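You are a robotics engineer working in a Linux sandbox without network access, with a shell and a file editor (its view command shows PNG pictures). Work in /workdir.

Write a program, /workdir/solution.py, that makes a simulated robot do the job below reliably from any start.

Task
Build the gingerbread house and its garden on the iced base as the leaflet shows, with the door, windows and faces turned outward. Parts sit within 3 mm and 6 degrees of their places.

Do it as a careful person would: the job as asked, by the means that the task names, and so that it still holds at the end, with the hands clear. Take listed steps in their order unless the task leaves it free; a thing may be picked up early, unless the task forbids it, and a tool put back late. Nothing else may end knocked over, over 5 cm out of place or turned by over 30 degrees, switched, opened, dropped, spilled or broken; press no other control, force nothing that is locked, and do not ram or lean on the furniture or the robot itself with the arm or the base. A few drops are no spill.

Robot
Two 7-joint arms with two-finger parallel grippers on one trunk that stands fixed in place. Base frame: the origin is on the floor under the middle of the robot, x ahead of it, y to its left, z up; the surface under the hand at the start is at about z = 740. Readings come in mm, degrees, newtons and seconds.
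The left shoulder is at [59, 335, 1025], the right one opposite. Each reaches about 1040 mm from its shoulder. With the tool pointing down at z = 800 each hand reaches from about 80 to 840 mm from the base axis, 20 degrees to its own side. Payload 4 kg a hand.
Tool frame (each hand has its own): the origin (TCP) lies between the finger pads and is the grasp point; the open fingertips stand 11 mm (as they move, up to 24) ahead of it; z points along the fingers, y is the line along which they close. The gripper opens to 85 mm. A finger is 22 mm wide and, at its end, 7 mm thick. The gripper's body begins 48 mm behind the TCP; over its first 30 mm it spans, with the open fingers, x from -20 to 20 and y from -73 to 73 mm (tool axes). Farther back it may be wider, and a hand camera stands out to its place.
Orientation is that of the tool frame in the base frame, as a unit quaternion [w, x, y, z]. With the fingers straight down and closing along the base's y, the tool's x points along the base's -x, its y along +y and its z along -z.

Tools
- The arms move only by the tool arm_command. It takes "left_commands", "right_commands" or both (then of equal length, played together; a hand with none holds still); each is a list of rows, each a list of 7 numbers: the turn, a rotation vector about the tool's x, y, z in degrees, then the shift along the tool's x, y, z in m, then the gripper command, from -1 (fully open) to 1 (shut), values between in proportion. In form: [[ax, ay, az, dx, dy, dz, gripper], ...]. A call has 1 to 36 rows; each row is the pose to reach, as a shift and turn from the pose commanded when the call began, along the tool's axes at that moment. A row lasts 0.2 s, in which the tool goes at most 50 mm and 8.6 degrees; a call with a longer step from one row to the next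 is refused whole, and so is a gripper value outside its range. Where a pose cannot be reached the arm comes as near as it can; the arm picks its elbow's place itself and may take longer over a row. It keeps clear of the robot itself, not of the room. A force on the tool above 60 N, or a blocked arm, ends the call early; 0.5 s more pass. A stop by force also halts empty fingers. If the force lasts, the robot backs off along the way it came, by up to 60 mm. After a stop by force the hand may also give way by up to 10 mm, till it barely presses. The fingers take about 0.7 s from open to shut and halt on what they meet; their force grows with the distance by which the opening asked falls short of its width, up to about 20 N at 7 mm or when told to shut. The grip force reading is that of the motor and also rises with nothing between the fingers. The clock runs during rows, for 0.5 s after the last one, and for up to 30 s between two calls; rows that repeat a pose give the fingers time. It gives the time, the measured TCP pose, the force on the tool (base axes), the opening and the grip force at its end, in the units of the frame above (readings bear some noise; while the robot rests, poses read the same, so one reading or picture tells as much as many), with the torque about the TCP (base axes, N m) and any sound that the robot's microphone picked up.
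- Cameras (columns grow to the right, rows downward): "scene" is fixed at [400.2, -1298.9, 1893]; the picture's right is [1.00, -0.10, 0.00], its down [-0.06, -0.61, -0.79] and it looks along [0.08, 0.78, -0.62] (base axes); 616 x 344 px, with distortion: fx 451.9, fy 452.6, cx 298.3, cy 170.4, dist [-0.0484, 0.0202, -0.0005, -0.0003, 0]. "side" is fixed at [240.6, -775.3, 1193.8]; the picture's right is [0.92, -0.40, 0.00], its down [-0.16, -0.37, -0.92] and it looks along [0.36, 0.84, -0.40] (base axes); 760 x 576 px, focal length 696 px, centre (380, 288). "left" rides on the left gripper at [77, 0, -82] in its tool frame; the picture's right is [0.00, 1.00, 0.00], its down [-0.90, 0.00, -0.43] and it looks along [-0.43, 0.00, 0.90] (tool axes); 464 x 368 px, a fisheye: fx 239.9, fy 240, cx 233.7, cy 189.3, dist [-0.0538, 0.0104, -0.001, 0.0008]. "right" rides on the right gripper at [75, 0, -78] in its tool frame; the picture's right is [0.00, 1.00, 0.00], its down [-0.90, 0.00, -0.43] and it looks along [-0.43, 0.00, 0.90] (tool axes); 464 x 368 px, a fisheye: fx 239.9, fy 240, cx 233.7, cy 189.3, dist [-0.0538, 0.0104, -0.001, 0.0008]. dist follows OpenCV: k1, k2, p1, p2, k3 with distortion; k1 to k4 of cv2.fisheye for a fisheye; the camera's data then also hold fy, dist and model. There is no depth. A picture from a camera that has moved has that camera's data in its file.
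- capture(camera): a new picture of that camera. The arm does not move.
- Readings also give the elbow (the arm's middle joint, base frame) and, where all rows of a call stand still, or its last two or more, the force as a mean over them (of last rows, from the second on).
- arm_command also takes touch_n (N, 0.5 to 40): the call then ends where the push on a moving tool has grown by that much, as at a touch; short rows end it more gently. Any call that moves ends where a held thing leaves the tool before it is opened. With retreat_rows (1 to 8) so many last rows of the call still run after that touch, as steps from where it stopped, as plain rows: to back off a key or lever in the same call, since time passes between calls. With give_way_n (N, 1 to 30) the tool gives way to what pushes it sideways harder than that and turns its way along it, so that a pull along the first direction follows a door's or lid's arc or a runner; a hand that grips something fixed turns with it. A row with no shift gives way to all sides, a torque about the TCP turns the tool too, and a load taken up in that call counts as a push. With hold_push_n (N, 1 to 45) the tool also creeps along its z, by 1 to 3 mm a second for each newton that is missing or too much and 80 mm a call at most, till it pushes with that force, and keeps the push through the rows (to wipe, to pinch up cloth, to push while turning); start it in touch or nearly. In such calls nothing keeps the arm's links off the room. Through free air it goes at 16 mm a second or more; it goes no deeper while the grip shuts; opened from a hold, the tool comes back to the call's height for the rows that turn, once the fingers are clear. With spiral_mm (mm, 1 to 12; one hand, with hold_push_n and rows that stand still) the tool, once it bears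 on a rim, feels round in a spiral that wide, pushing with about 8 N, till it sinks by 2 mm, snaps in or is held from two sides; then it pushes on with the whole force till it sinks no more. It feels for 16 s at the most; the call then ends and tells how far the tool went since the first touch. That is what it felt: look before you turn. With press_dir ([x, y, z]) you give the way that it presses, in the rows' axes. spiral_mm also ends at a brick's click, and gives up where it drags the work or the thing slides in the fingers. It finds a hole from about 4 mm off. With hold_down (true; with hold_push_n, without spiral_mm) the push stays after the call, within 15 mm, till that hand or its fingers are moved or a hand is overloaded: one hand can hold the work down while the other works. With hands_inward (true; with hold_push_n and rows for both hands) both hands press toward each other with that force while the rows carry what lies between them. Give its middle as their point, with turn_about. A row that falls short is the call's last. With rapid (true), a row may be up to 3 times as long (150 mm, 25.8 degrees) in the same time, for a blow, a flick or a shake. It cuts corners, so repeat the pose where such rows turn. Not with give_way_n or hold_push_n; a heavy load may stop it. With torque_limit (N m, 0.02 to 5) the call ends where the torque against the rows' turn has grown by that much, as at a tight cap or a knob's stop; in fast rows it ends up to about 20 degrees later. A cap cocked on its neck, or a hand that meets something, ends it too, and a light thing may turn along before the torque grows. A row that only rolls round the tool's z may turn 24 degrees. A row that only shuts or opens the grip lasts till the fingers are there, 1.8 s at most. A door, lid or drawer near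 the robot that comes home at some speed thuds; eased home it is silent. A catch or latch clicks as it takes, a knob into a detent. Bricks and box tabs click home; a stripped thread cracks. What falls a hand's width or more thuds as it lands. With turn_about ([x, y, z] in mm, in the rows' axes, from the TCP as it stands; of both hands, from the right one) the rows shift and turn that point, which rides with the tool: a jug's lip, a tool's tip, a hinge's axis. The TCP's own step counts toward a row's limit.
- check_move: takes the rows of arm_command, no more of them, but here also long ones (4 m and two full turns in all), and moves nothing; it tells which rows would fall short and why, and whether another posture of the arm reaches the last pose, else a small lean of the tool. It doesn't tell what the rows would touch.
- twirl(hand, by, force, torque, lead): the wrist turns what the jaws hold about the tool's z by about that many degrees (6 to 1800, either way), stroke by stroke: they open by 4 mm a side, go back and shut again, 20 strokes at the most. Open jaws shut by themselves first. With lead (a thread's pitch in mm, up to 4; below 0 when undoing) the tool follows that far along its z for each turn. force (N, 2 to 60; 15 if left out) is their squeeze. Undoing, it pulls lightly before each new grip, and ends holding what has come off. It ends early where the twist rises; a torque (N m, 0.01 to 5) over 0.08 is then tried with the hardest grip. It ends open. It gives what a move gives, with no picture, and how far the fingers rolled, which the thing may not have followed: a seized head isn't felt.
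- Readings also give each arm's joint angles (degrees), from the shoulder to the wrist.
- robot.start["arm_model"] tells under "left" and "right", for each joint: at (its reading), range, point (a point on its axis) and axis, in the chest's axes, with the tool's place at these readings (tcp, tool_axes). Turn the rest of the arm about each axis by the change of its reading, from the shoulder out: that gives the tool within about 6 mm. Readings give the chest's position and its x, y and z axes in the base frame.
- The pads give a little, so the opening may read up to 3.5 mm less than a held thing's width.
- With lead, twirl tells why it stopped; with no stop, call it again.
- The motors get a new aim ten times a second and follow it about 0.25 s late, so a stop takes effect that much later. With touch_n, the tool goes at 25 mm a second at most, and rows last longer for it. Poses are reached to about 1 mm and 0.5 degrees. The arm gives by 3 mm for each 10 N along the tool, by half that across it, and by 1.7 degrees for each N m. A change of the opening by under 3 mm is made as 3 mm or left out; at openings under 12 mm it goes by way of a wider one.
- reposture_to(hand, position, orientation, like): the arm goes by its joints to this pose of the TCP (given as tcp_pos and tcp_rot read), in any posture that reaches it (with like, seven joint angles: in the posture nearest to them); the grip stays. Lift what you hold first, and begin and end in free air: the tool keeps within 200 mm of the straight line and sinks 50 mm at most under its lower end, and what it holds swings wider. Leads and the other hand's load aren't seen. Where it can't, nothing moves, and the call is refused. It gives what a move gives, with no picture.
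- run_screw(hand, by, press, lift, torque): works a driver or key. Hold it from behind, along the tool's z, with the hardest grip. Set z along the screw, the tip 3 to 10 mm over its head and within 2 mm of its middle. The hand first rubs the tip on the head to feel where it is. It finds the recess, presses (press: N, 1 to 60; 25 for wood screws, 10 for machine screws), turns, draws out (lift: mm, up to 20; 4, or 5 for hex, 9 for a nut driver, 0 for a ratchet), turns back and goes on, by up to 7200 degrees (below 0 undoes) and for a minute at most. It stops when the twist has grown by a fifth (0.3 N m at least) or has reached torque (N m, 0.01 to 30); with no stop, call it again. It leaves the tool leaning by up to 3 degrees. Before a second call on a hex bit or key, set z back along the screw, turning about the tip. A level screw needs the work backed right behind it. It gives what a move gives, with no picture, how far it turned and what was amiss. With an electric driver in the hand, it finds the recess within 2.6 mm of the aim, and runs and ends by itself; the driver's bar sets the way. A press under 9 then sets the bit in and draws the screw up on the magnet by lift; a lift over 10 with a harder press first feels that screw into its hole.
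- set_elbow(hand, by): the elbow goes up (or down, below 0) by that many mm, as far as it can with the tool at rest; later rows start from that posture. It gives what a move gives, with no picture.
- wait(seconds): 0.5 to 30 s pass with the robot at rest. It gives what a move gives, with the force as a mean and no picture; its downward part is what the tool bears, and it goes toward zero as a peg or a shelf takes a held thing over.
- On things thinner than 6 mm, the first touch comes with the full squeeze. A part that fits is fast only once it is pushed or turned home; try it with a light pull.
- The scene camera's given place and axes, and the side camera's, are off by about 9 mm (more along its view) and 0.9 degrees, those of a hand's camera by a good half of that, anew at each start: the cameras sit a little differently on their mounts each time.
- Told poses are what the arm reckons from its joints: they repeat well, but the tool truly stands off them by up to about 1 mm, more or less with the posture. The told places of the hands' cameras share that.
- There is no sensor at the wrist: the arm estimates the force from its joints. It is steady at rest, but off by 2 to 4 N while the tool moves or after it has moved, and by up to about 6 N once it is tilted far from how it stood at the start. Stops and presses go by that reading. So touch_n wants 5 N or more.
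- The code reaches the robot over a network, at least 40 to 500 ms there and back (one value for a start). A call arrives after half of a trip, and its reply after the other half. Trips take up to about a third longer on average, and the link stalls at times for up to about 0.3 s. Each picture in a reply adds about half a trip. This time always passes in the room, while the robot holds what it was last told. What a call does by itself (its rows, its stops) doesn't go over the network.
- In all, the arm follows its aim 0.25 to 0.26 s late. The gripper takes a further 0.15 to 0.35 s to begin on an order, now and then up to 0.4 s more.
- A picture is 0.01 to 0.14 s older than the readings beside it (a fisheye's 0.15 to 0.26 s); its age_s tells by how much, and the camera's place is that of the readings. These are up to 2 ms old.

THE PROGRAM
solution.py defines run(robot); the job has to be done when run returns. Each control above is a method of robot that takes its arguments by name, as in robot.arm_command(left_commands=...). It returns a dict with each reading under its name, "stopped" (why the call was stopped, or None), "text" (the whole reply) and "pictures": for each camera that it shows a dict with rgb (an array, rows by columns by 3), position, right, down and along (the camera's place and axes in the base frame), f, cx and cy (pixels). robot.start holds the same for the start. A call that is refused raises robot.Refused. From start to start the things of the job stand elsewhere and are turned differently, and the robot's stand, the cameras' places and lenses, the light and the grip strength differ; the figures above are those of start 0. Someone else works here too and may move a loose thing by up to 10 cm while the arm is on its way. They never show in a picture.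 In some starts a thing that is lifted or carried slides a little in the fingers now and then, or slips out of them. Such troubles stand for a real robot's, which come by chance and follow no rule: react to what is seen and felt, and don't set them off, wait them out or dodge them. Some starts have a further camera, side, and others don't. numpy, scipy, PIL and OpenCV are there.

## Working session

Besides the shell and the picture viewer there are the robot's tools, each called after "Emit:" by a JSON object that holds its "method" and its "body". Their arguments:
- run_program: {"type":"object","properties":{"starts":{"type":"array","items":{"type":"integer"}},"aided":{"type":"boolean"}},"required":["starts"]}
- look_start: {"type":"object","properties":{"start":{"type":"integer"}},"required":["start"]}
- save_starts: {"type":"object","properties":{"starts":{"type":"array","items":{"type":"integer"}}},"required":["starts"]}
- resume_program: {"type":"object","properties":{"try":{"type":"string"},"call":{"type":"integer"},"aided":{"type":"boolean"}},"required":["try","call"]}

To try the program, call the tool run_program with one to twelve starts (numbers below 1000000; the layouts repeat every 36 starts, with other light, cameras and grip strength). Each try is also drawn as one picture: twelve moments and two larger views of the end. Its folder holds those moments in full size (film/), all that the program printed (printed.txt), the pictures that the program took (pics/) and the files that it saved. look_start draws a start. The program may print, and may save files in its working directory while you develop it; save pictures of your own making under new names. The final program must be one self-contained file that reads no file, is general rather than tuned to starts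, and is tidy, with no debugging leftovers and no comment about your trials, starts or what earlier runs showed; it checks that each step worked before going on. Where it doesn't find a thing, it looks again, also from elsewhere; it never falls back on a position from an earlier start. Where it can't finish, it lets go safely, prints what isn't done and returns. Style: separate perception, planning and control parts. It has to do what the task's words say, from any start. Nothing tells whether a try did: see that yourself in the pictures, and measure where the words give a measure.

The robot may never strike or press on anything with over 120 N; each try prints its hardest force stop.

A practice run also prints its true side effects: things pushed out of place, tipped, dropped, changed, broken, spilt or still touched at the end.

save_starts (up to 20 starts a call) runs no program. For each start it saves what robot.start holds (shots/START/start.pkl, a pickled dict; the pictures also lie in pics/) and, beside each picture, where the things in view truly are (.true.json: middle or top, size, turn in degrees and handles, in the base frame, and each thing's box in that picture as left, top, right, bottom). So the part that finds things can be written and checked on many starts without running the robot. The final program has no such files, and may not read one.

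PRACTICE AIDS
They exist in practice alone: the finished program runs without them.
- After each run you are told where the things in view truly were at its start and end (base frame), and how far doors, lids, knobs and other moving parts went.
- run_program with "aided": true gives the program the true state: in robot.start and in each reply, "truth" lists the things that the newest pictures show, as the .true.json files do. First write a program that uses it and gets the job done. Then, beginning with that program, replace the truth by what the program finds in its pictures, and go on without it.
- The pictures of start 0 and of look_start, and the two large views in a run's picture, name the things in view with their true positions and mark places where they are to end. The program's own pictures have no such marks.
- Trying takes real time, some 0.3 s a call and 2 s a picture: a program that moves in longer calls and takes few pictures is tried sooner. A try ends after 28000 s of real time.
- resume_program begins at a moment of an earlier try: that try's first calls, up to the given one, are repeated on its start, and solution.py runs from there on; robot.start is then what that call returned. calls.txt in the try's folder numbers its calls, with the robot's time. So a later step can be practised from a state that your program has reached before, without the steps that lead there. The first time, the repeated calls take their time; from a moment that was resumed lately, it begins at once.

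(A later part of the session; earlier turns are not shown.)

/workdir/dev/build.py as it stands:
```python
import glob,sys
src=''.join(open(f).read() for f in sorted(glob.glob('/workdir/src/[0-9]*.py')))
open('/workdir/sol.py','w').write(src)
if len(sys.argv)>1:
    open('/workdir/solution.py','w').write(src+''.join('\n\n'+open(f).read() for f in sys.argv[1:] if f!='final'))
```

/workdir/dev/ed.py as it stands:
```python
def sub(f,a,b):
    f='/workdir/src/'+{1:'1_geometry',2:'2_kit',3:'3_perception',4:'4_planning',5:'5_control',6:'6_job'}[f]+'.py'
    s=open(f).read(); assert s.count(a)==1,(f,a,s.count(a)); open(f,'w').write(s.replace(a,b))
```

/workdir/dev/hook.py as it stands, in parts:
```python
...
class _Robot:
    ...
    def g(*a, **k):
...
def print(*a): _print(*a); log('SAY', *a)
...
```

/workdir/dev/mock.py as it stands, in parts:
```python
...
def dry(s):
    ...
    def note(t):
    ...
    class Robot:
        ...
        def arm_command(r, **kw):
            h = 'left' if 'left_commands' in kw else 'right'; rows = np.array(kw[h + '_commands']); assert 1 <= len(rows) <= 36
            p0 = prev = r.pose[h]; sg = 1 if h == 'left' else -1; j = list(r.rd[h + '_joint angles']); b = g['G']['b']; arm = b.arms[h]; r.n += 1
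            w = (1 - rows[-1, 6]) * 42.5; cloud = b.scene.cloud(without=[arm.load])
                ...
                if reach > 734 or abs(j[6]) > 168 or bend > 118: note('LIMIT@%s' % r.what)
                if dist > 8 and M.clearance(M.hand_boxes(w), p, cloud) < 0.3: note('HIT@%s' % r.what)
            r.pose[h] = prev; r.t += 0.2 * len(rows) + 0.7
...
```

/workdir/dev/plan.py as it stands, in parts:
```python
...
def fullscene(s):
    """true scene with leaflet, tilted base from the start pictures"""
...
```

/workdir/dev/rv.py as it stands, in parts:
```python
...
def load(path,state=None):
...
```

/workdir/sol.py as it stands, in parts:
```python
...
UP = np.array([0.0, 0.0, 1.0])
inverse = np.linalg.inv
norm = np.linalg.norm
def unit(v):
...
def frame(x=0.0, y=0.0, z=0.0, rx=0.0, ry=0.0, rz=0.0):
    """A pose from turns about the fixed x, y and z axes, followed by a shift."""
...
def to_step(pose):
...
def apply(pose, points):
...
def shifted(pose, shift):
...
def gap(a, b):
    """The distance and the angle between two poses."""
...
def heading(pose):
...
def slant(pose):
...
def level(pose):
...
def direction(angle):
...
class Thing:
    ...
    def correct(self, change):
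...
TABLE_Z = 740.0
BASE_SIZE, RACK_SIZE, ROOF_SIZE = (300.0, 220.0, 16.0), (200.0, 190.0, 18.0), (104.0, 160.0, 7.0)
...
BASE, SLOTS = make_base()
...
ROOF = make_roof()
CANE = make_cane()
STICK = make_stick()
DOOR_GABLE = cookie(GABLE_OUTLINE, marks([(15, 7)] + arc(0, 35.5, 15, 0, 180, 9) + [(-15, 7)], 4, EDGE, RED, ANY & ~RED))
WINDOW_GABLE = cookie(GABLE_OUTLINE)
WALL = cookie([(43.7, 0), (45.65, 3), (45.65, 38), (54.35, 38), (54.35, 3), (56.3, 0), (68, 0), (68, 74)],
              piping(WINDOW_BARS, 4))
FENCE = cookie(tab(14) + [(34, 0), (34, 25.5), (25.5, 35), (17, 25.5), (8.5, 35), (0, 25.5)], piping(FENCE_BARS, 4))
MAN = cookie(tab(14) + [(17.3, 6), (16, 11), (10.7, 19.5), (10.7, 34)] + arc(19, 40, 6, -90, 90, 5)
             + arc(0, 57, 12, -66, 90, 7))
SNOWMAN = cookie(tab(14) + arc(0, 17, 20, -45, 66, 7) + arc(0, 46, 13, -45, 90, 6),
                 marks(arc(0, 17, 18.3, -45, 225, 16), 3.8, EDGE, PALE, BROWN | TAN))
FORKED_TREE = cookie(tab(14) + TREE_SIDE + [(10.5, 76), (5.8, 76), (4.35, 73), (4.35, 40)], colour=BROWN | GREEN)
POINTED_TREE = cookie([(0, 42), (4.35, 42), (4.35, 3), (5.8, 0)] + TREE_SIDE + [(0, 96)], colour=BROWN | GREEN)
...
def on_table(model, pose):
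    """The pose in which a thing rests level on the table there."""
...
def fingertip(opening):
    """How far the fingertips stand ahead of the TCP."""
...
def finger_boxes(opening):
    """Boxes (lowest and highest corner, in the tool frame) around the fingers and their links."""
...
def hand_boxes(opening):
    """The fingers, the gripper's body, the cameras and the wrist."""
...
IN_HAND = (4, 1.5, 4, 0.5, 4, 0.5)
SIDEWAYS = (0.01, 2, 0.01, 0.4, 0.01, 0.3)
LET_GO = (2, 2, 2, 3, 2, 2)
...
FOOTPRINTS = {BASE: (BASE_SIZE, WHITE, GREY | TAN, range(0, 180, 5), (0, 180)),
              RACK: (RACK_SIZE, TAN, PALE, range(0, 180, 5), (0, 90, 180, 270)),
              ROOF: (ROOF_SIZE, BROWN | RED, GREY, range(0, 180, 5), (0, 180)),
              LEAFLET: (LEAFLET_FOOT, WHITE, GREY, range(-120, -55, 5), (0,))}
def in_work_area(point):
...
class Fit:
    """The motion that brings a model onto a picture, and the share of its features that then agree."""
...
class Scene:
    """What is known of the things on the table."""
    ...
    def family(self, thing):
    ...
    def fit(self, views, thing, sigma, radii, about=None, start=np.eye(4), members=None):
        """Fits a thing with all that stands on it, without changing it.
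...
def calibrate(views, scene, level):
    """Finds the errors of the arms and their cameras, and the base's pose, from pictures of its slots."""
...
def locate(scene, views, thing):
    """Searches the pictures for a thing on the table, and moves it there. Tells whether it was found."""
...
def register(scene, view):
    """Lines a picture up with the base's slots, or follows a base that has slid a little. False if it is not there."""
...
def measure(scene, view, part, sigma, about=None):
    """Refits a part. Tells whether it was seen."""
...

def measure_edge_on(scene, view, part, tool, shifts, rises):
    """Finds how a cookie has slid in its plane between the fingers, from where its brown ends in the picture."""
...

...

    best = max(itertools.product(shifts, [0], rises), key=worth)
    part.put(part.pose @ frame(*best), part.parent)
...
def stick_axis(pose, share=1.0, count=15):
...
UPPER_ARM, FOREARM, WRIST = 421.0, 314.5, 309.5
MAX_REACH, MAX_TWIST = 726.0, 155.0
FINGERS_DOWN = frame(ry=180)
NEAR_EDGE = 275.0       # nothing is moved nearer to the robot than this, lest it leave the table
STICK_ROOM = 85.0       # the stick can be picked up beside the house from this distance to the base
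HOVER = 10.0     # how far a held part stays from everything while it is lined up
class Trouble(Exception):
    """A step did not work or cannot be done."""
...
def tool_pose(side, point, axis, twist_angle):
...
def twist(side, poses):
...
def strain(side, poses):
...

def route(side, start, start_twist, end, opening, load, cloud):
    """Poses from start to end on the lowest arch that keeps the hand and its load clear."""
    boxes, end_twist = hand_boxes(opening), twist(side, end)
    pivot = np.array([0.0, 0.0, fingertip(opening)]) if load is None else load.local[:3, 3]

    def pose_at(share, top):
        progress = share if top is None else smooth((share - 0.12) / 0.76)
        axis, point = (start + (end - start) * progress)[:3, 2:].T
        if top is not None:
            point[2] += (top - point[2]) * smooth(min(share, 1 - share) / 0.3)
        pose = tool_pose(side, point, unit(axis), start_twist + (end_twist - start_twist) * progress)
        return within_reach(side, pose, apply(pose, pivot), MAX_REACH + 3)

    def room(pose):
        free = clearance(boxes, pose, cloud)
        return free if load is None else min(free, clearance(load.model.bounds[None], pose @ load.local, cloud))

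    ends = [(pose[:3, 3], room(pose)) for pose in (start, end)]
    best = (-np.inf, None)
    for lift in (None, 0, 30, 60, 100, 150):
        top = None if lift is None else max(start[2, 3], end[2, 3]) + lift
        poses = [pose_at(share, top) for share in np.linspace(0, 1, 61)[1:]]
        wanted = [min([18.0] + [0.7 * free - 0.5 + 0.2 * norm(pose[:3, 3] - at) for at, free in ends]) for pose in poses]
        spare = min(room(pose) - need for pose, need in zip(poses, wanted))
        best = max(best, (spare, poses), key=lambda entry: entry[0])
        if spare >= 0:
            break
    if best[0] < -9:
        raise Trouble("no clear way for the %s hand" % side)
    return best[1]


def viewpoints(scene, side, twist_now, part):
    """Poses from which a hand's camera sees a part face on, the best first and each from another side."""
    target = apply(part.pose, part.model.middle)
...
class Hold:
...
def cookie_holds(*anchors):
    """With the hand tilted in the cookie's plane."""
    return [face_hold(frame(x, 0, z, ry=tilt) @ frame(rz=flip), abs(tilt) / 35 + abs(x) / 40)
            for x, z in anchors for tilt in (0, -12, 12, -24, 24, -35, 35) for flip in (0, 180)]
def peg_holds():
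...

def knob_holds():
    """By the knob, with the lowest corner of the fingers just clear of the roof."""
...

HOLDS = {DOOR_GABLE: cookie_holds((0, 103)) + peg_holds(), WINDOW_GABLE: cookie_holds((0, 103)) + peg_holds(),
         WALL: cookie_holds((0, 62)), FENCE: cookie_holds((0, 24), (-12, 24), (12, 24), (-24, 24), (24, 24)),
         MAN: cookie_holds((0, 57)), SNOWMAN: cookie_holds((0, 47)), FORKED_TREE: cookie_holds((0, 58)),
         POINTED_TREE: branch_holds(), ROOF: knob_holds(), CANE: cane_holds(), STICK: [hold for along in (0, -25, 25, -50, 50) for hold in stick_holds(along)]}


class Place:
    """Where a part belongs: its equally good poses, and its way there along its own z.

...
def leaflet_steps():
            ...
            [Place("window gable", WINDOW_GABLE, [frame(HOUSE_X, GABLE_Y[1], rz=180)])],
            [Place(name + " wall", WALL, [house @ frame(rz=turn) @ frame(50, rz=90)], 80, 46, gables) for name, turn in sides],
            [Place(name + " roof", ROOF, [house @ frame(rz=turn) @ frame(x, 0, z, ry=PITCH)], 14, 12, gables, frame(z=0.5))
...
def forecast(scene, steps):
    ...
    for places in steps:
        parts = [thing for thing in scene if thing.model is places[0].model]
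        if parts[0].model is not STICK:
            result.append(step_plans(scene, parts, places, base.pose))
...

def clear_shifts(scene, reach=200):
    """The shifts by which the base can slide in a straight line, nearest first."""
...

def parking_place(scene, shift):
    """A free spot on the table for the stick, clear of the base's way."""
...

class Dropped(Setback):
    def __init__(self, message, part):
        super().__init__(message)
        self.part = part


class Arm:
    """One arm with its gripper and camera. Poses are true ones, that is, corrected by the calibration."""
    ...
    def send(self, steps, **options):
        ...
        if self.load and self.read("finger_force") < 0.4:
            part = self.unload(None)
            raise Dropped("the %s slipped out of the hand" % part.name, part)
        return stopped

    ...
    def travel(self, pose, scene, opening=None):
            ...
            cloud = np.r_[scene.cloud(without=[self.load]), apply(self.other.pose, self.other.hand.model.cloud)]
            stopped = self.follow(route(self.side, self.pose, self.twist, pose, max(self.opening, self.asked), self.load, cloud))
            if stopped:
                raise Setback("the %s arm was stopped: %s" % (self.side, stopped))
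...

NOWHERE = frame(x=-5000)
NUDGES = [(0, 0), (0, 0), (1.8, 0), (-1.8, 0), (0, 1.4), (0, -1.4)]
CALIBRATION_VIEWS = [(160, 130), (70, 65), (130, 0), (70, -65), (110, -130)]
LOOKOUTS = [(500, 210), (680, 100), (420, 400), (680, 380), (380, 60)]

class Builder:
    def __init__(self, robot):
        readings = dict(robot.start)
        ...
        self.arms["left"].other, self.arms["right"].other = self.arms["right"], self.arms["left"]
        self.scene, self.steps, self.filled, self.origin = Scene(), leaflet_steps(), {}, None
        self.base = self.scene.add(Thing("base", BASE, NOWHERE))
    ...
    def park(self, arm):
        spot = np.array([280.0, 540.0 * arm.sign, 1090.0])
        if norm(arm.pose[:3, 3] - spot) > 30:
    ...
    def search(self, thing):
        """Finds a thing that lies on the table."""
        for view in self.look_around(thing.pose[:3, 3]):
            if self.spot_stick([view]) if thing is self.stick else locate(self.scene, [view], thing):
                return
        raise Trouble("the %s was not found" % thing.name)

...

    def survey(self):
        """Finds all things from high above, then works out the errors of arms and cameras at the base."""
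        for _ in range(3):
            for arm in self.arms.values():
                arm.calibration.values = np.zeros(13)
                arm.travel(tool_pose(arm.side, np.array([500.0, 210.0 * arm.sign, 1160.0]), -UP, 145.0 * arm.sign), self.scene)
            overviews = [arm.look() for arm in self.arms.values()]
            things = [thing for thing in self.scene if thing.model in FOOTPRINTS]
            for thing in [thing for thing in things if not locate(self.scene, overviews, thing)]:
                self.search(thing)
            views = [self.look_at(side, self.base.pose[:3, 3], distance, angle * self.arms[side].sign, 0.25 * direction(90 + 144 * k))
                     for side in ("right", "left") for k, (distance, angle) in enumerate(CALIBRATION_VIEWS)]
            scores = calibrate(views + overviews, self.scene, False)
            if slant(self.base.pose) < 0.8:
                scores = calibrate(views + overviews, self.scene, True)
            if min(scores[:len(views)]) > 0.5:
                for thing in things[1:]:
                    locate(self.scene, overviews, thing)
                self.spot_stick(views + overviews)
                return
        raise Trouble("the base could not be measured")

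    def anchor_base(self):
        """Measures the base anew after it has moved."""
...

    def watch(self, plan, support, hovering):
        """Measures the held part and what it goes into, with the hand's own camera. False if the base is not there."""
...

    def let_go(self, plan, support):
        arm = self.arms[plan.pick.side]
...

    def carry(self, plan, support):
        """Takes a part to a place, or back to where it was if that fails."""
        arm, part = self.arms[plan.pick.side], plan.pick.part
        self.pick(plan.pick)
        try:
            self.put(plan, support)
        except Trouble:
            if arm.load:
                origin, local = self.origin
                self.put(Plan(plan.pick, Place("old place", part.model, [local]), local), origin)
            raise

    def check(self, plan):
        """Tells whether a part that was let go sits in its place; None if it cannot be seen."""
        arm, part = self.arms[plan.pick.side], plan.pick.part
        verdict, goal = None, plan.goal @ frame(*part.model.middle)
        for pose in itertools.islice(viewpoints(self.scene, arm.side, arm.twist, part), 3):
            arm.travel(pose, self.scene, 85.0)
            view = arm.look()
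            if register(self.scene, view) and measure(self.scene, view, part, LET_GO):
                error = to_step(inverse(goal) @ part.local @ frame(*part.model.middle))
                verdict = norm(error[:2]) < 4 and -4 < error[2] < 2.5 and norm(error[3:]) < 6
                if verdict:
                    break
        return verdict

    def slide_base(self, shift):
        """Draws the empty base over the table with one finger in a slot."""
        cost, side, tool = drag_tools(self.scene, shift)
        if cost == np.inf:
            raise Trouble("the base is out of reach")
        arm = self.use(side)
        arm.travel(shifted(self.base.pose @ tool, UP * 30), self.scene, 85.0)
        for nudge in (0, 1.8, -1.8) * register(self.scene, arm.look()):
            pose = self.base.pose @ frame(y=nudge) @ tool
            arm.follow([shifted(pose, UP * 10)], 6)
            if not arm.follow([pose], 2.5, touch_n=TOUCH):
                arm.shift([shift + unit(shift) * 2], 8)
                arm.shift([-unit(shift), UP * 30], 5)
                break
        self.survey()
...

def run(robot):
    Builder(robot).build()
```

View /workdir/v/a.png

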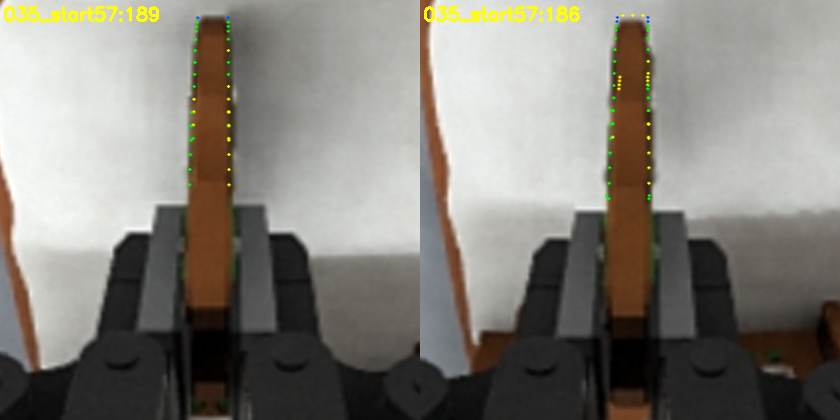

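```bash
cd /workdir; cp -r src src_bak_ctx5; cat > dev/ed5.py <<'E'
from dev.ed import sub
import re
def between(f,a,b,new):
    p='/workdir/src/'+{1:'1_geometry',2:'2_kit',3:'3_perception',4:'4_planning',5:'5_control',6:'6_job'}[f]+'.py'
    s=open(p).read(); assert s.count(a)==1,(a,s.count(a)); i=s.index(a); j=s.index(b,i) if b else len(s)
    open(p,'w').write(s[:i]+new+s[j:])
E
cat >> dev/ed.py <<'E'
def between(f,a,b,new):
    p='/workdir/src/'+{1:'1_geometry',2:'2_kit',3:'3_perception',4:'4_planning',5:'5_control',6:'6_job'}[f]+'.py'
    s=open(p).read(); assert s.count(a)==1,(a,s.count(a)); i=s.index(a); j=s.index(b,i) if b else len(s)
    open(p,'w').write(s[:i]+new+s[j:])
E
cat > dev/ed5.py <<'E'
from dev.ed import sub, between
sub(4,"726.0, 155.0","726.0, 162.0")
between(4,"def route(","def viewpoints(",'''def route(side, start, start_twist, end, opening, load, cloud):
    """Poses from start to end that keep the hand and its load clear. A load goes no higher than it has to."""
    boxes, turn = hand_boxes(opening), twist(side, end) - start_twist
    pivot = np.array([0.0, 0.0, fingertip(opening)]) if load is None else load.local[:3, 3]

    def room(pose):
        free = clearance(boxes, pose, cloud)
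        return free if load is None else min(free, clearance(load.model.bounds[None], pose @ load.local, cloud))

    ends = [(pose[:3, 3], room(pose)) for pose in (start, end)]

    @functools.cache
    def station(share, z):
        """The pose at a share of the way and a height, and whether it is too near to something."""
        axis, point = (start + (end - start) * share)[:3, 2:].T
        pose = tool_pose(side, np.r_[point[:2], z], unit(axis), start_twist + turn * share)
        pose = within_reach(side, pose, apply(pose, pivot), MAX_REACH + 3)
        return pose, room(pose) < min([18.0] + [0.7 * free - 0.5 + 0.2 * norm(pose[:3, 3] - at) for at, free in ends])

    length = norm((end - start)[:2, 3]) + 1.5 * abs(turn) + 100 * norm((end - start)[:3, 2])
    shares = np.linspace(0, 1, 2 + int(length / 12))
    heights = np.interp(shares, (0, 1), (start[2, 3], end[2, 3]))
    if load:
        heights[1:-1] = heights.min() + 20
    for _ in range(45):
        heights = np.max(heights - length * np.abs(shares - shares[:, None]), axis=1)
        poses, tight = zip(*map(station, shares, heights))
        if not any(tight):
            return [*poses, end]
        heights += 8 * np.array(tight)
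    raise Trouble("no clear way for the %s hand" % side)


''')
sub(4,"abs(tilt) / 35 + abs(x) / 40)","abs(tilt) / 35 + abs(x) / 12)")
sub(4,'''house @ frame(rz=turn) @ frame(50, rz=90)], 80, 46, gables)''','''house @ frame(rz=turn) @ frame(50, rz=90)], 80, 40, gables)''')
between(4,"def clear_shifts(","def parking_place(",'''class Push:
    """Two open fingers behind an edge of the base, and the shift by which they slide it."""

    GAP = 7.0

    def __init__(self, side, tool, shift):
        self.side, self.tool, self.shift = side, tool, shift


def push_tools(base, turn, skew):
    """Tool poses behind the edge that faces away from a side of the base, for a push through its middle at a skew."""
    depth, width = BASE_SIZE[:2] if turn % 180 == 0 else BASE_SIZE[1::-1]
    along = np.clip(-depth / 2 * math.tan(math.radians(skew)), 56 - width / 2, width / 2 - 56)
    edge = base.pose @ frame(rz=turn) @ frame(-depth / 2, along)
    for tilt, flip in itertools.product((0, 12, -12, 24, -24, 35), (0, 180)):
        c, s = direction(tilt)[:2]
        drop = edge[2, 3] - TABLE_Z - 4 - 11 * abs(s)
        foot = level(edge) @ frame(-Push.GAP - (11 + max(s, 0) * drop) / c, 0, -drop, ry=tilt)
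        yield foot @ frame(rz=flip) @ FINGERS_DOWN @ frame(z=-fingertip(85))


def pushes(scene, longest=200):
    """The straight pushes of the base that touch nothing else."""
    base, everything = scene["base"], scene.cloud()
    cloud = scene.cloud(without=scene.family(base) + [scene["peppermint stick"]])
    cloud = cloud[norm(cloud - base.pose[:3, 3], axis=1) < longest + 400]
    low, nearest = cloud[cloud[:, 2] < TABLE_Z + 30], apply(base.pose, BASE.cloud)[:, 0].min()
    needed = min(margin(BASE, base.pose, low) - 1, 15)
    for turn, skew in itertools.product(range(0, 360, 90), range(-27, 28, 9)):
        line = direction(heading(base.pose) + turn + skew)
        options = [(strain_cost(side, np.array([tool, shifted(tool, line * 50)])) + slant(tool @ FINGERS_DOWN) / 35, side, tool)
                   for side in SHOULDERS for tool in push_tools(base, turn, skew)
                   if clearance(hand_boxes(85), tool, everything) > 3]
        cost, side, tool = min(options, key=lambda option: option[0], default=(np.inf, None, None))
        for shift in np.outer(np.arange(12, longest, 12), line)[:longest * (cost < np.inf)]:
            hand = shifted(tool, shift + line * Push.GAP)
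            if (margin(BASE, shifted(base.pose, shift), low) < needed or nearest + shift[0] < min(nearest, NEAR_EDGE)
                    or strain(side, hand) > 1 or clearance(hand_boxes(85), hand, cloud) < 3):
                break
            yield Push(side, tool, shift)


def reaching_push(scene, steps):
    """The push that best brings the places of some steps within reach; None if they are, or if none helps."""
    plans, origin = forecast(scene, steps), level(scene["base"].pose)

    def cost(shift, limit):
        return sum(cost for step in plans for cost, _ in pair_up(step, shifted(origin, shift), limit)) + norm(shift) / 15

    if cost(np.zeros(3), 0.98) < 99:
        return None
    push = min(pushes(scene), key=lambda push: cost(push.shift, 0.96), default=None)
    return push if push and cost(push.shift, 0.96) < cost(np.zeros(3), 0.96) - 50 else None


def stick_margins(scene, shift):
    """How far the stick is from the base at the start, the middle and the end of a shift."""
    stick = stick_axis(scene["peppermint stick"].pose)
    return [margin(BASE, shifted(scene["base"].pose, shift * share), stick) for share in (0, 0.5, 1)]


def freeing_push(scene):
    """A short push of the base away from the stick."""
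    return max(pushes(scene), key=lambda push: min(stick_margins(scene, push.shift)[2], 60) - (norm(push.shift) + push.shift[0]) / 8)


''')
sub(5,'''            stopped = self.follow(route(self.side, self.pose, self.twist, pose, max(self.opening, self.asked), self.load, cloud))
''','''            way = route(self.side, self.pose, self.twist, pose, max(self.opening, self.asked), self.load, cloud)
            stopped = self.follow(way, 28.0 if self.load else 42.0)
''')
sub(6,"[280.0, 540.0 * arm.sign, 1090.0]","[380.0, 620.0 * arm.sign, 1090.0]")
between(6,"    def survey(self):","    def anchor_base(",'''    def survey(self):
        """Finds all things from high above, then works out the errors of arms and cameras at the base."""
        for arm in self.arms.values():
            arm.calibration.values = np.zeros(13)
            arm.travel(tool_pose(arm.side, np.array([500.0, 210.0 * arm.sign, 1160.0]), -UP, 145.0 * arm.sign), self.scene)
        overviews = [arm.look() for arm in self.arms.values()]
        things = [thing for thing in self.scene if thing.model in FOOTPRINTS]
        for thing in [thing for thing in things if not locate(self.scene, overviews, thing)]:
            self.search(thing)
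        views = [self.look_at(side, self.base.pose[:3, 3], distance, angle * self.arms[side].sign, 0.25 * direction(90 + 144 * k))
                 for side in ("right", "left") for k, (distance, angle) in enumerate(CALIBRATION_VIEWS)]
        scores = calibrate(views + overviews, self.scene, False)
        if slant(self.base.pose) < LEVEL:
            scores = calibrate(views + overviews, self.scene, True)
        if min(scores[:len(views)]) < 0.5:
            raise Setback("the base could not be measured")
        for thing in things[1:]:
            locate(self.scene, overviews, thing)
        self.spot_stick(views + overviews)

''')
sub(6,'''NOWHERE = frame(x=-5000)
''','''NOWHERE = frame(x=-5000)
LEVEL = 0.8     # a base that slants by more than this lies on the stick
''')
sub(6,'''class Builder:
''','''def persist(action, tries):
    """Does an action, and again after each setback."""
    for _ in range(tries):
        try:
            return action()
        except Setback as setback:
            reason = str(setback)
            print("Setback: %s." % reason)
    raise Trouble(reason)


class Builder:
''')
between(6,"    def watch(","    def let_go(",'''    def watch(self, plan, support):
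        """Measures the held part and what it goes into, with the hand's own camera. False if the base is not there."""
        arm, part = self.arms[plan.pick.side], plan.pick.part
        view = arm.look()
        if support is self.base and not register(self.scene, view):
            return False
        for name in plan.place.guides:
            self.sight(view, self.scene[self.filled[name][0]])
        if plan.pick.hold.by_faces:
            part.correct(self.scene.fit([view], part, SIDEWAYS, (6, 3, 2), arm.pose @ frame(z=12)).change)
            measure_edge_on(self.scene, view, part, arm.pose)
        else:
            measure(self.scene, view, part, IN_HAND, arm.pose @ frame(z=12))
        return True

    def put(self, plan, support):
        """Brings the held part to its place and lets go once it is in."""
        arm, part, place = self.arms[plan.pick.side], plan.pick.part, plan.place

        def tool(goal, rise):
            return goal @ frame(z=rise) @ inverse(part.local)

        for nudge in NUDGES:
            hover = tool(self.seat(plan, support), place.depth + HOVER)
            if max(gap(arm.pose, hover)) > 6:
                self.use(arm.side).travel(hover, self.scene)
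            if not self.watch(plan, support):
                self.anchor_base()
                continue
            goal = self.seat(plan, support) @ frame(*nudge)
            arm.follow([tool(goal, place.depth + HOVER), tool(goal, place.depth + 3)], 5)
            touched = arm.shift([apply(goal, (0, 0, rise)) - part.pose[:3, 3] for rise in (place.entry + 2, 0)], 2.5, touch_n=TOUCH)
            height = (inverse(goal) @ part.pose)[2, 3]
            if not touched or height < 5.5:
                return self.let_go(plan, support)
            # A part that met the rim of its seat has slid up between the fingers.
            part.local = part.local @ frame(z=np.clip(place.entry - height, 0, 4))
            arm.shift([goal[:3, 2] * (place.depth + HOVER - (inverse(goal) @ part.pose)[2, 3])], 5)
        raise Setback("the %s does not go in" % part.name)

''')
between(6,"    def carry(","def run(",'''    def carry(self, plan, support):
        """Takes a part to a place, or back to where it was if that fails."""
        arm, part = self.arms[plan.pick.side], plan.pick.part
        try:
            self.pick(plan.pick)
            self.put(plan, support)
        except Dropped:
            self.search(part)
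            raise
        except Trouble:
            if arm.load:
                origin, local = self.origin
                self.put(Plan(plan.pick, Place("old place", part.model, [local]), local), origin)
            raise

    def check(self, plan):
        """Tells whether a part that was let go sits in its place; None if it cannot be seen."""
        arm, part = self.arms[plan.pick.side], plan.pick.part
        part.put(self.seat(plan, self.base) @ inverse(plan.place.release), self.base)
        verdict, goal = None, plan.goal @ frame(*part.model.middle)
        for pose in itertools.islice(viewpoints(self.scene, arm.side, arm.twist, part), 3):
            arm.travel(pose, self.scene, 85.0)
            view = arm.look()
            if register(self.scene, view) and measure(self.scene, view, part, LET_GO):
                error = to_step(inverse(goal) @ part.local @ frame(*part.model.middle))
                verdict = norm(error[:2]) < 4 and -4 < error[2] < 2.5 and norm(error[3:]) < 6
                if verdict:
                    break
        return verdict

    def slide_base(self, push):
        """Pushes the base over the table and measures it anew."""
        arm, line, before = self.use(push.side), unit(push.shift), self.base.pose
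        above = shifted(push.tool, UP * 40)
        arm.travel(within_reach(arm.side, above, above[:3, 3]), self.scene, 85.0)
        if register(self.scene, arm.look()) and max(gap(before, self.base.pose)) < 3:
            if not arm.follow([shifted(push.tool, UP * 20), push.tool], 4, touch_n=TOUCH):
                arm.shift([push.shift + line * Push.GAP], 5, touch_n=2 * TOUCH)
                self.base.put(shifted(before, arm.pose[:3, 3] - push.tool[:3, 3] - line * Push.GAP), None)
            arm.shift([-line * 5, UP * 25 - line * 5], 6)
        persist(self.anchor_base if self.filled else self.survey, 3)

    # ---- The steps

    def make_room(self):
        """Moves the stick out of the way, and the base to where all its places are within reach."""
        for _ in range(5):
            if not in_work_area(self.stick.pose[:3, 3]):
                self.search(self.stick)
            push = reaching_push(self.scene, self.steps)
            shift = push.shift if push else np.zeros(3)
            if min(stick_margins(self.scene, shift)) < STICK_ROOM:
                spot = parking_place(self.scene, shift)
                plan = pair_up(plans_for(self.scene, self.stick, [spot], np.eye(4)), np.eye(4))[0][1]
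                if plan:
                    self.carry(plan, None)
                elif stick_margins(self.scene, shift)[2] < 30:
                    push = freeing_push(self.scene)
            if push is None:
                return
            self.slide_base(push)

    def fill_next(self):
        """Fills one of the places of the first step that is not done."""
        places, used = self.open_steps()[0], [name for name, _ in self.filled.values()]
        parts = [thing for thing in self.scene if thing.model is places[0].model and thing.name not in used]
        plans = step_plans(self.scene, parts, places, self.base.pose)
        plan = pair_up(plans, self.base.pose)[0][1] or pair_up(plans, self.base.pose, 1.035)[0][1]
        if plan is None:
            if push := reaching_push(self.scene, self.open_steps()):
                self.slide_base(push)
            raise Setback("the %s is out of reach" % places[0].name)
        self.carry(plan, self.base)
        verdict = self.check(plan)
        if verdict is False and plan.place not in self.redone:
            self.redone.append(plan.place)
            raise Setback("the %s does not sit in its place" % plan.place.name)
        if not verdict:
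            print("The %s could not be confirmed in its place." % plan.place.name)
        self.filled[plan.place.name] = plan.pick.part.name, plan.goal

    def open_steps(self):
        steps = ([place for place in places if place.name not in self.filled] for places in self.steps)
        return [places for places in steps if places]

    def build(self):
        try:
            persist(self.survey, 3)
            persist(self.make_room, 5)
            while self.open_steps():
                persist(self.fill_next, 6)
        except Trouble as trouble:
            missing = [place.name for places in self.open_steps() for place in places]
            print("Stopped: %s. Not done: %s." % (trouble, ", ".join(missing)))
        for arm in self.arms.values():
            self.park(arm)


''')
sub(6,"self.scene, self.steps, self.filled, self.origin = Scene(), leaflet_steps(), {}, None","self.scene, self.steps, self.filled, self.redone, self.origin = Scene(), leaflet_steps(), {}, [], None")
sub(6,'''        """Finds a thing that lies on the table."""
        for view in self.look_around(thing.pose[:3, 3]):
''','''        """Finds a thing that lies on the table."""
        if thing is not self.stick and thing.model not in FOOTPRINTS:
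            raise Trouble("the %s has fallen over" % thing.name)
        for view in self.look_around(thing.pose[:3, 3]):
''')
between(5,"class Dropped(","class Arm:",'''class Dropped(Setback):
    """A part has left the fingers."""


''')
sub(5,'''            part = self.unload(None)
            raise Dropped("the %s slipped out of the hand" % part.name, part)
''','''            raise Dropped("the %s slipped out of the hand" % self.unload(None).name)
''')
sub(3,"def measure_edge_on(scene, view, part, tool, shifts, rises):","def measure_edge_on(scene, view, part, tool):")
sub(3,"itertools.product(shifts, [0], rises)","itertools.product(np.arange(-8, 8.1, 0.5), [0], (-8, -4, 0))")
sub(4,'''        parts = [thing for thing in scene if thing.model is places[0].model]
''','''        parts = [thing for thing in scene if thing.model is places[0].model and thing.parent is not base]
''')
sub(4,"if parts[0].model is not STICK:","if places[0].model is not STICK:")
E
python -m dev.ed5 && python dev/build.py && cat > dev/mock_extra.py <<'E'
def _survey(b):
    names = {'roof0': 'first roof', 'roof1': 'second roof', 'stick': 'peppermint stick'}
    if not hasattr(b, 'seen'):
        b.seen = 1
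        for t in true:
            if t.parent is None: b.scene[names.get(t.name, t.name)].local = t.pose
M.Builder.survey = _survey
M.Builder.anchor_base = lambda b: None
_sb = M.Builder.slide_base
def _slide(b, push):
    note('push %s %s tilt %.0f n%d' % (push.side, push.shift[:2].round(), M.slant(push.tool @ M.FINGERS_DOWN), len(b.filled)))
    on = M.margin(M.BASE, b.base.pose, b.stick.pose[None, :3, 3]) < 0 and b.stick.parent is None
    g['G']['r'].r.what = 'push'; _sb(b, push)
    if on: b.stick.local = M.shifted(b.stick.pose, push.shift)
M.Builder.slide_base = _slide
_pp = M.parking_place
def _park(*a): note('park'); return _pp(*a)
M.parking_place = _park
M.Scene.fit = lambda *a, **k: M.Fit()
E
(python -m dev.mock 5 9 11 13 23 25 > /tmp/m1.txt 2>&1 &) ; timeout 560 python -m dev.mock 26 27 28 31 35 29 > /tmp/m2.txt 2>&1; cat /tmp/m1.txt /tmp/m2.txt | cut -c1-330
```

```text
 5 filled 15 calls 198 pics 48 cpu 44 ['park', 'push left [-21. -12.] tilt 12 n0']
 9 filled 15 calls 194 pics 48 cpu 57 ['park', 'push left [-9. -8.] tilt 0 n0', 'HIT@snowman']
11 filled 15 calls 198 pics 48 cpu 53 ['park', 'push right [-72.  -4.] tilt 24 n0', 'HIT@window gable', 'HIT@rear wall']
13 filled 15 calls 195 pics 48 cpu 61 ['park', 'push left [-24.  -3.] tilt 0 n0', 'HIT@forked tree', 'HIT@pointed tree']
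23 filled 15 calls 203 pics 48 cpu 45 ['park', 'push left [-65. -30.] tilt 24 n0']
25 filled 8 calls 112 pics 27 cpu 93 ['park', 'push left [-32. -17.] tilt 0 n0', 'Setback: the forked tree is out of reach.', 'Stopped: the forked tree is out of reach. Not done: forked tree, peppermint stick, right fence, left fence, right cane, left cane, pointed tree.']
26 filled 11 calls 143 pics 36 cpu 78 ['park', 'push left [  6. -48.] tilt 0 n0', 'HIT@snowman', 'HIT@forked tree', 'Setback: the left fence is out of reach.', 'Stopped: the left fence is out of reach. Not done: left fence, right cane, left cane, pointed tree.']
27 filled 15 calls 198 pics 48 cpu 63 ['park', 'push left [-55. -23.] tilt 12 n0', 'HIT@window gable', 'HIT@snowman', 'HIT@forked tree', 'HIT@first fence', 'HIT@pointed tree']
28 filled 15 calls 199 pics 48 cpu 61 ['park', 'push right [-140.   32.] tilt 24 n0']
31 filled 15 calls 194 pics 48 cpu 59 ['park', 'push left [-48.   2.] tilt 24 n0', 'HIT@snowman']
35 filled 15 calls 194 pics 48 cpu 61 ['park', 'push left [-44. -19.] tilt 12 n0', 'HIT@front wall', 'HIT@snowman', 'HIT@forked tree', 'HIT@second fence', 'HIT@pointed tree']
29 filled 15 calls 187 pics 47 cpu 40 ['park']
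```

```bash
cd /workdir; python - <<'E'
s=open('dev/mock.py').read()
s=s.replace("note('HIT@%s' % r.what)","note('HIT@%s' % r.what); os.environ.get('V') and print('HIT',r.what,[f.name for f in __import__('traceback').extract_stack()][-12:-2:1][-9:],'row',[i for i,x in enumerate(rows) if (x==row).all()][0],len(rows),p[:3,3].round(),prev0[:3,3].round(),w,[t.name for t in b.scene if M.clearance(M.hand_boxes(w),p,M.apply(t.pose,t.model.cloud))<.3])")
s=s.replace("p0 = prev = r.pose[h];","prev0 = p0 = prev = r.pose[h];")
open('dev/mock.py','w').write(s)
E
(V=1 python -m dev.mock 11 > /tmp/m1.txt 2>&1 &) ; V=1 python -m dev.mock 35 > /tmp/m2.txt 2>&1; sleep 5; cat /tmp/m1.txt /tmp/m2.txt | sed "s/'g', //g" | cut -c1-220
```

```text
HIT window gable ['persist', 'fill_next', 'carry', 'put', 'let_go', 'follow', 'send'] row 0 7 [644.  59. 886.] [644.  59. 877.] 24.0 ['window gable']
HIT rear wall ['fill_next', 'carry', 'pick', 'travel', 'follow', 'send'] row 3 21 [611.  27. 886.] [563. -79. 890.] 23.00000000000023 ['window gable']
11 filled 15 calls 198 pics 48 cpu 49 ['park', 'push right [-72.  -4.] tilt 24 n0', 'HIT@window gable', 'HIT@rear wall']
HIT front wall ['fill_next', 'carry', 'pick', 'travel', 'follow', 'send'] row 2 21 [528.  27. 905.] [516. -23. 908.] 23.0 ['door gable']
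HIT snowman ['fill_next', 'carry', 'pick', 'travel', 'follow', 'send'] row 2 15 [495.  39. 904.] [431. 132. 882.] 23.00000000000023 ['first roof']
HIT snowman ['fill_next', 'carry', 'pick', 'travel', 'follow', 'send'] row 3 15 [514.  10. 900.] [431. 132. 882.] 23.00000000000023 ['second roof']
HIT snowman ['fill_next', 'carry', 'pick', 'travel', 'follow', 'send'] row 4 15 [535. -20. 910.] [431. 132. 882.] 23.00000000000023 ['second roof']
HIT forked tree ['fill_next', 'carry', 'pick', 'travel', 'follow', 'send'] row 3 21 [449. -34. 886.] [390.   3. 877.] 30.95506534892724 ['first roof']
HIT second fence ['fill_next', 'carry', 'pick', 'travel', 'follow', 'send'] row 4 22 [451. -29. 877.] [390.  60. 865.] 23.0 ['first roof']
HIT second fence ['fill_next', 'carry', 'pick', 'travel', 'follow', 'send'] row 8 22 [ 502. -103.  906.] [390.  60. 865.] 23.0 ['peppermint stick']
HIT pointed tree ['fill_next', 'carry', 'pick', 'travel', 'follow', 'send'] row 1 16 [517.  74. 889.] [475. 137. 879.] 33.048503598645446 ['second roof']
HIT pointed tree ['fill_next', 'carry', 'pick', 'travel', 'follow', 'send'] row 2 16 [534.  49. 916.] [475. 137. 879.] 33.048503598645446 ['peppermint stick']
35 filled 15 calls 194 pics 48 cpu 54 ['park', 'push left [-44. -19.] tilt 12 n0', 'HIT@front wall', 'HIT@snowman', 'HIT@forked tree', 'HIT@second fence', 'HIT@pointed tree']
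```

```bash
cd /workdir; cat > dev/ed6.py <<'E'
from dev.ed import sub, between
sub(4,"def route(side, start, start_twist, end, opening, load, cloud):","def route(side, start, start_twist, end, openings, load, cloud):")
sub(4,"    boxes, turn = hand_boxes(opening), twist(side, end) - start_twist\n    pivot = np.array([0.0, 0.0, fingertip(opening)]) if load is None else load.local[:3, 3]",
"    boxes, turn = np.r_[finger_boxes(min(openings)), hand_boxes(max(openings))], twist(side, end) - start_twist\n    pivot = UP * fingertip(min(openings)) if load is None else load.local[:3, 3]")
sub(5,"pose, max(self.opening, self.asked), self.load, cloud)","pose, (self.opening, self.asked), self.load, cloud)")
sub(4,'''    """A way to hold a thing: the tool's pose in the thing's frame and the openings that go with it."""

    def __init__(self, anchor, depth, width, squeezed, play, cost, leans=(0,)):
        self.tool = anchor @ FINGERS_DOWN @ frame(z=depth - fingertip(width))
''','''    """A way to hold a thing: the tool's pose in the thing's frame and the openings that go with it.

    The open hand comes and goes along the thing's z, or along its own axis if 'axial'.
    """

    def __init__(self, anchor, depth, width, squeezed, play, cost, leans=(0,), axial=False):
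        self.tool = anchor @ FINGERS_DOWN @ frame(z=depth - fingertip(width))
        self.way_out = anchor[:3, 2] if axial else UP
''')
sub(4,"0, 18, 17.2, 6, 5)\n","0, 18, 17.2, 6, 5,\n                 axial=True)\n")
sub(4,"return start @ frame(rx=lean) @ frame(z=rise) @ self.hold.tool","return start @ frame(rx=lean) @ frame(*self.hold.way_out * rise) @ self.hold.tool")
sub(6,"away = arm.unload(support).pose[:3, 2]","away = arm.unload(support).pose[:3, :3] @ plan.pick.hold.way_out")
E
python -m dev.ed6; python dev/build.py; cat dev/t32.py; python -m dev.plan 25 26
```

```text
from dev.plan import *
import sys
def setup(s,sh):
    sc=fullscene(s); base=sc['base']; sc.things['peppermint stick']=st=sc.things.pop('stick'); st.name='peppermint stick'
    base.local=shifted(on_table(BASE,base.pose),(*sh,0)); return sc,base
for s,sh,what in ((9,(-18,-15),'right cane'),(31,(-47,-8),'right cane'),(29,(0,0),'left cane'),(28,(-165,29),'left fence'),(25,(-23,-28),'forked tree')):
    sc,base=setup(s,sh); print(s,what,base.pose[:2,3].round(),round(heading(base.pose)))
    for places in leaflet_steps():
        parts=[t for t in sc if t.model is places[0].model]
        tgt=[p for p in places if p.name==what]
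        if tgt:
            pl=tgt[0]; res=[]
            for part in parts:
              cloud=sc.cloud(without=[part])
              for side in SHOULDERS:
                for h in HOLDS[part.model]:
                    for lean in h.leans:
                        T=along_line(*part.pose[:3,[3,0]].T) if len(h.leans)>1 else part.pose
                        pk=np.array([T@frame(rx=lean)@frame(z=z)@h.tool for z in (0,15)])
                        pt=np.array([base.pose@pl.poses[0]@pl.release@frame(z=z)@h.tool for z in (0,pl.depth+10)])
                        a,b=strain(side,pk).max(),strain(side,pt).max()
                        if max(a,b)<1.35:
                            c=min(clearance(hand_boxes(h.wide),t,cloud) for t in pk); d=min(clearance(hand_boxes(h.loose),t,cloud) for t in pt)
                            res.append((max(a,b)+max(0,1-min(c,d))*.1,side,part.name,to_step(h.tool@FINGERS_DOWN).round(),lean,'pick %.2f %.1f place %.2f %.1f'%(a,c,b,d),[round(float(x[0])) for x in posture(side,pk)],[round(float(x[0])) for x in posture(side,pt)]))
            for r in sorted(res,key=lambda r:r[0])[:4]: print('   ',*r[1:])
            break
        for part,place in zip(parts,places): part.put(base.pose@place.poses[0],base)
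```

View /workdir/v/a.png

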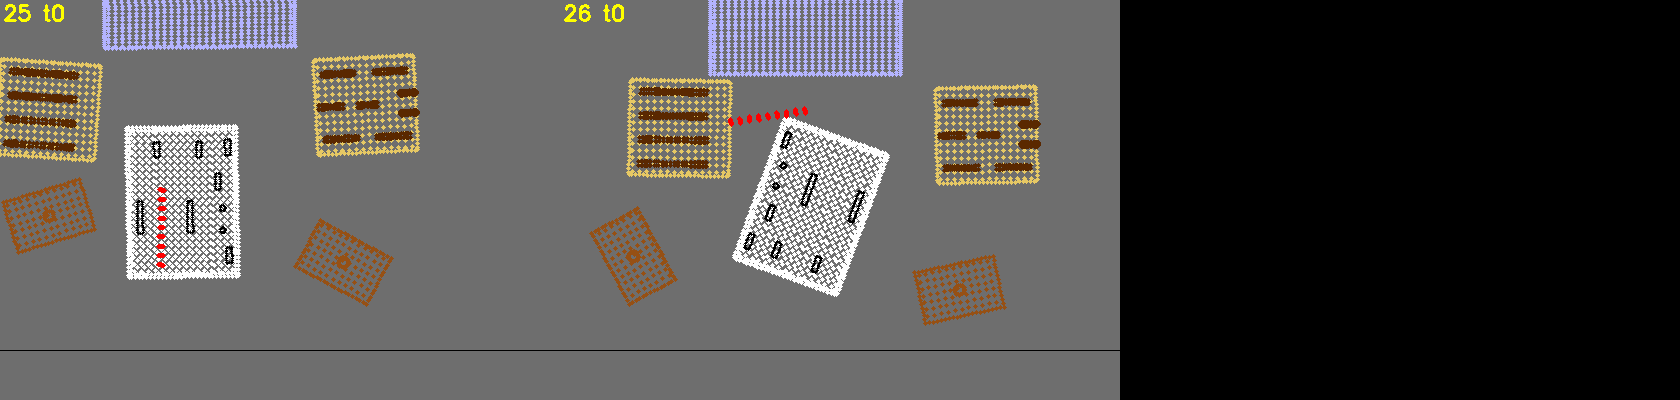

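```bash
cd /workdir; cat > dev/ed7.py <<'E'
from dev.ed import sub, between
sub(4,'''def pushes(scene, longest=200):
    """The straight pushes of the base that touch nothing else."""
    base, everything = scene["base"], scene.cloud()
''','''def pushes(scene, ignored=(), longest=200):
    """The straight pushes of the base that touch nothing else."""
    base, everything = scene["base"], scene.cloud(without=ignored)
''')
sub(4,"push = min(pushes(scene), key=lambda push: cost(push.shift, 0.96), default=None)",
 'push = min(pushes(scene, ignored), key=lambda push: cost(push.shift, 0.96), default=None)')
sub(4,"def reaching_push(scene, steps):","def reaching_push(scene, steps, ignored=()):")
sub(6,"push = reaching_push(self.scene, self.steps)\n","push = reaching_push(self.scene, self.steps, [self.stick])\n")
sub(4,'''def knob_holds():''','''def tip_holds():
    """A tree by the tips of its top branches, which lets the hand lean far out of its plane."""
    return [Hold(frame(z=57, rx=tilt) @ frame(rz=turn), 10, 41, 39.6, 6, 4 + abs(tilt) / 35)
            for tilt in (-15, 15, -25, 25, -35, 35) for turn in (-90, 90)]


def knob_holds():''')
between(4,"HOLDS = {","class Place:",'''HOLDS = {DOOR_GABLE: cookie_holds((0, 103)) + peg_holds(), WINDOW_GABLE: cookie_holds((0, 103)) + peg_holds(),
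         WALL: cookie_holds((0, 62)), FENCE: cookie_holds((0, 24), (-12, 24), (12, 24), (-24, 24), (24, 24)),
         MAN: cookie_holds((0, 57)), SNOWMAN: cookie_holds((0, 47)), FORKED_TREE: cookie_holds((0, 58)) + tip_holds(),
         POINTED_TREE: branch_holds() + tip_holds(), ROOF: knob_holds(), CANE: cane_holds(),
         STICK: [hold for along in (0, -25, 25, -50, 50) for hold in stick_holds(along)]}


''')
E
python -m dev.ed7; python dev/build.py; (python -m dev.mock 25 11 13 27 > /tmp/m1.txt 2>&1 &) ; python -m dev.mock 26 35 16 21 7 > /tmp/m2.txt 2>&1; cat /tmp/m1.txt /tmp/m2.txt | cut -c1-250
```

```text
25 filled 15 calls 198 pics 48 cpu 55 ['park', 'push left [-32. -17.] tilt 0 n0']
11 filled 15 calls 198 pics 48 cpu 44 ['park', 'push right [-72.  -4.] tilt 24 n0']
13 filled 15 calls 195 pics 48 cpu 45 ['park', 'push left [-24.  -3.] tilt 0 n0']
27 filled 15 calls 198 pics 48 cpu 57 ['park', 'push left [-55. -23.] tilt 12 n0']
26 filled 11 calls 143 pics 36 cpu 75 ['park', 'push left [  6. -48.] tilt 0 n0', 'Setback: the left fence is out of reach.', 'Stopped: the left fence is out of reach. Not done: left fence, right cane, left cane, pointed tree.']
35 filled 15 calls 194 pics 48 cpu 44 ['park', 'push left [-44. -19.] tilt 12 n0']
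16 filled 15 calls 191 pics 47 cpu 29 ['park']
21 filled 15 calls 184 pics 45 cpu 33 []
 7 filled 15 calls 187 pics 47 cpu 32 ['park', 'LIMIT@peppermint stick']
```

```bash
cd /workdir; cat > dev/t35.py <<'E'
from dev.plan import *
import sys
s=int(sys.argv[1]); sc=fullscene(s); base=sc['base']; sc.things['peppermint stick']=st=sc.things.pop('stick'); st.name='peppermint stick'
base.local=on_table(BASE,base.pose); steps=leaflet_steps(); plans=forecast(sc,steps); o=level(base.pose)
def cost(sh,lim=.96): return [round(c,1) for step in plans for c,_ in pair_up(step,shifted(o,sh),lim)]
print(np.array(cost(np.zeros(3))))
best={}
for p in pushes(sc,[st]): best[round(math.degrees(math.atan2(p.shift[1],p.shift[0])))]=p
for a,p in sorted(best.items()): print(a,p.side,round(norm(p.shift)),round(slant(p.tool@FINGERS_DOWN)),round(sum(cost(p.shift))),round(sum(cost(p.shift,1.0))))
for sh in ((0,-100),(-50,-50),(-50,-100),(-30,-150),(-100,-100)): print(sh,np.array(cost(np.r_[sh,0])))
E
python -m dev.t35 26
```

```text
[ 0.3  1.5  0.   0.5  0.8  1.7  1.7  0.4  0.9  1.  99.  99.  99.   1.8]
-173 left 84 12 113 113
-137 left 108 0 112 18
-128 left 120 0 112 16
-119 left 84 0 113 17
-110 left 84 0 114 17
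-101 left 84 0 114 18
-92 left 72 0 113 113
-83 left 72 0 113 113
-47 right 96 0 311 311
-38 right 84 0 407 312
-29 right 72 0 407 407
-20 right 72 0 407 407
-11 right 72 0 408 310
-2 right 60 0 309 309
7 right 60 0 309 309
43 left 48 0 309 309
52 left 48 0 309 309
61 left 48 0 309 309
70 left 48 0 309 309
79 left 48 0 309 309
88 left 48 0 308 216
97 left 48 0 215 215
133 right 108 0 212 114
142 right 108 0 113 113
151 left 96 12 113 113
160 left 84 12 113 113
169 left 84 12 113 113
178 left 84 12 113 113
(0, -100) [0.3 1.8 0.1 1.3 0.8 1.6 1.7 0.4 0.9 1.  3.9 0.1 2.7 1.8]
(-50, -50) [ 0.3  1.6  0.1  0.4  0.9  1.4  1.7  0.4  0.9  1.   3.6  0.1 99.   1.9]
(-50, -100) [ 0.3  1.6  0.1  0.6  0.8  1.4  1.7  0.4  0.9  1.   3.2  0.1 99.   1.8]
(-30, -150) [0.4 2.  0.1 1.4 0.3 1.7 1.7 0.4 0.9 1.  3.2 0.1 2.7 1.8]
(-100, -100) [ 0.3  1.6  0.1  0.4  1.   1.2  1.7  0.4  1.   1.   2.5  0.  99.   1.9]
```

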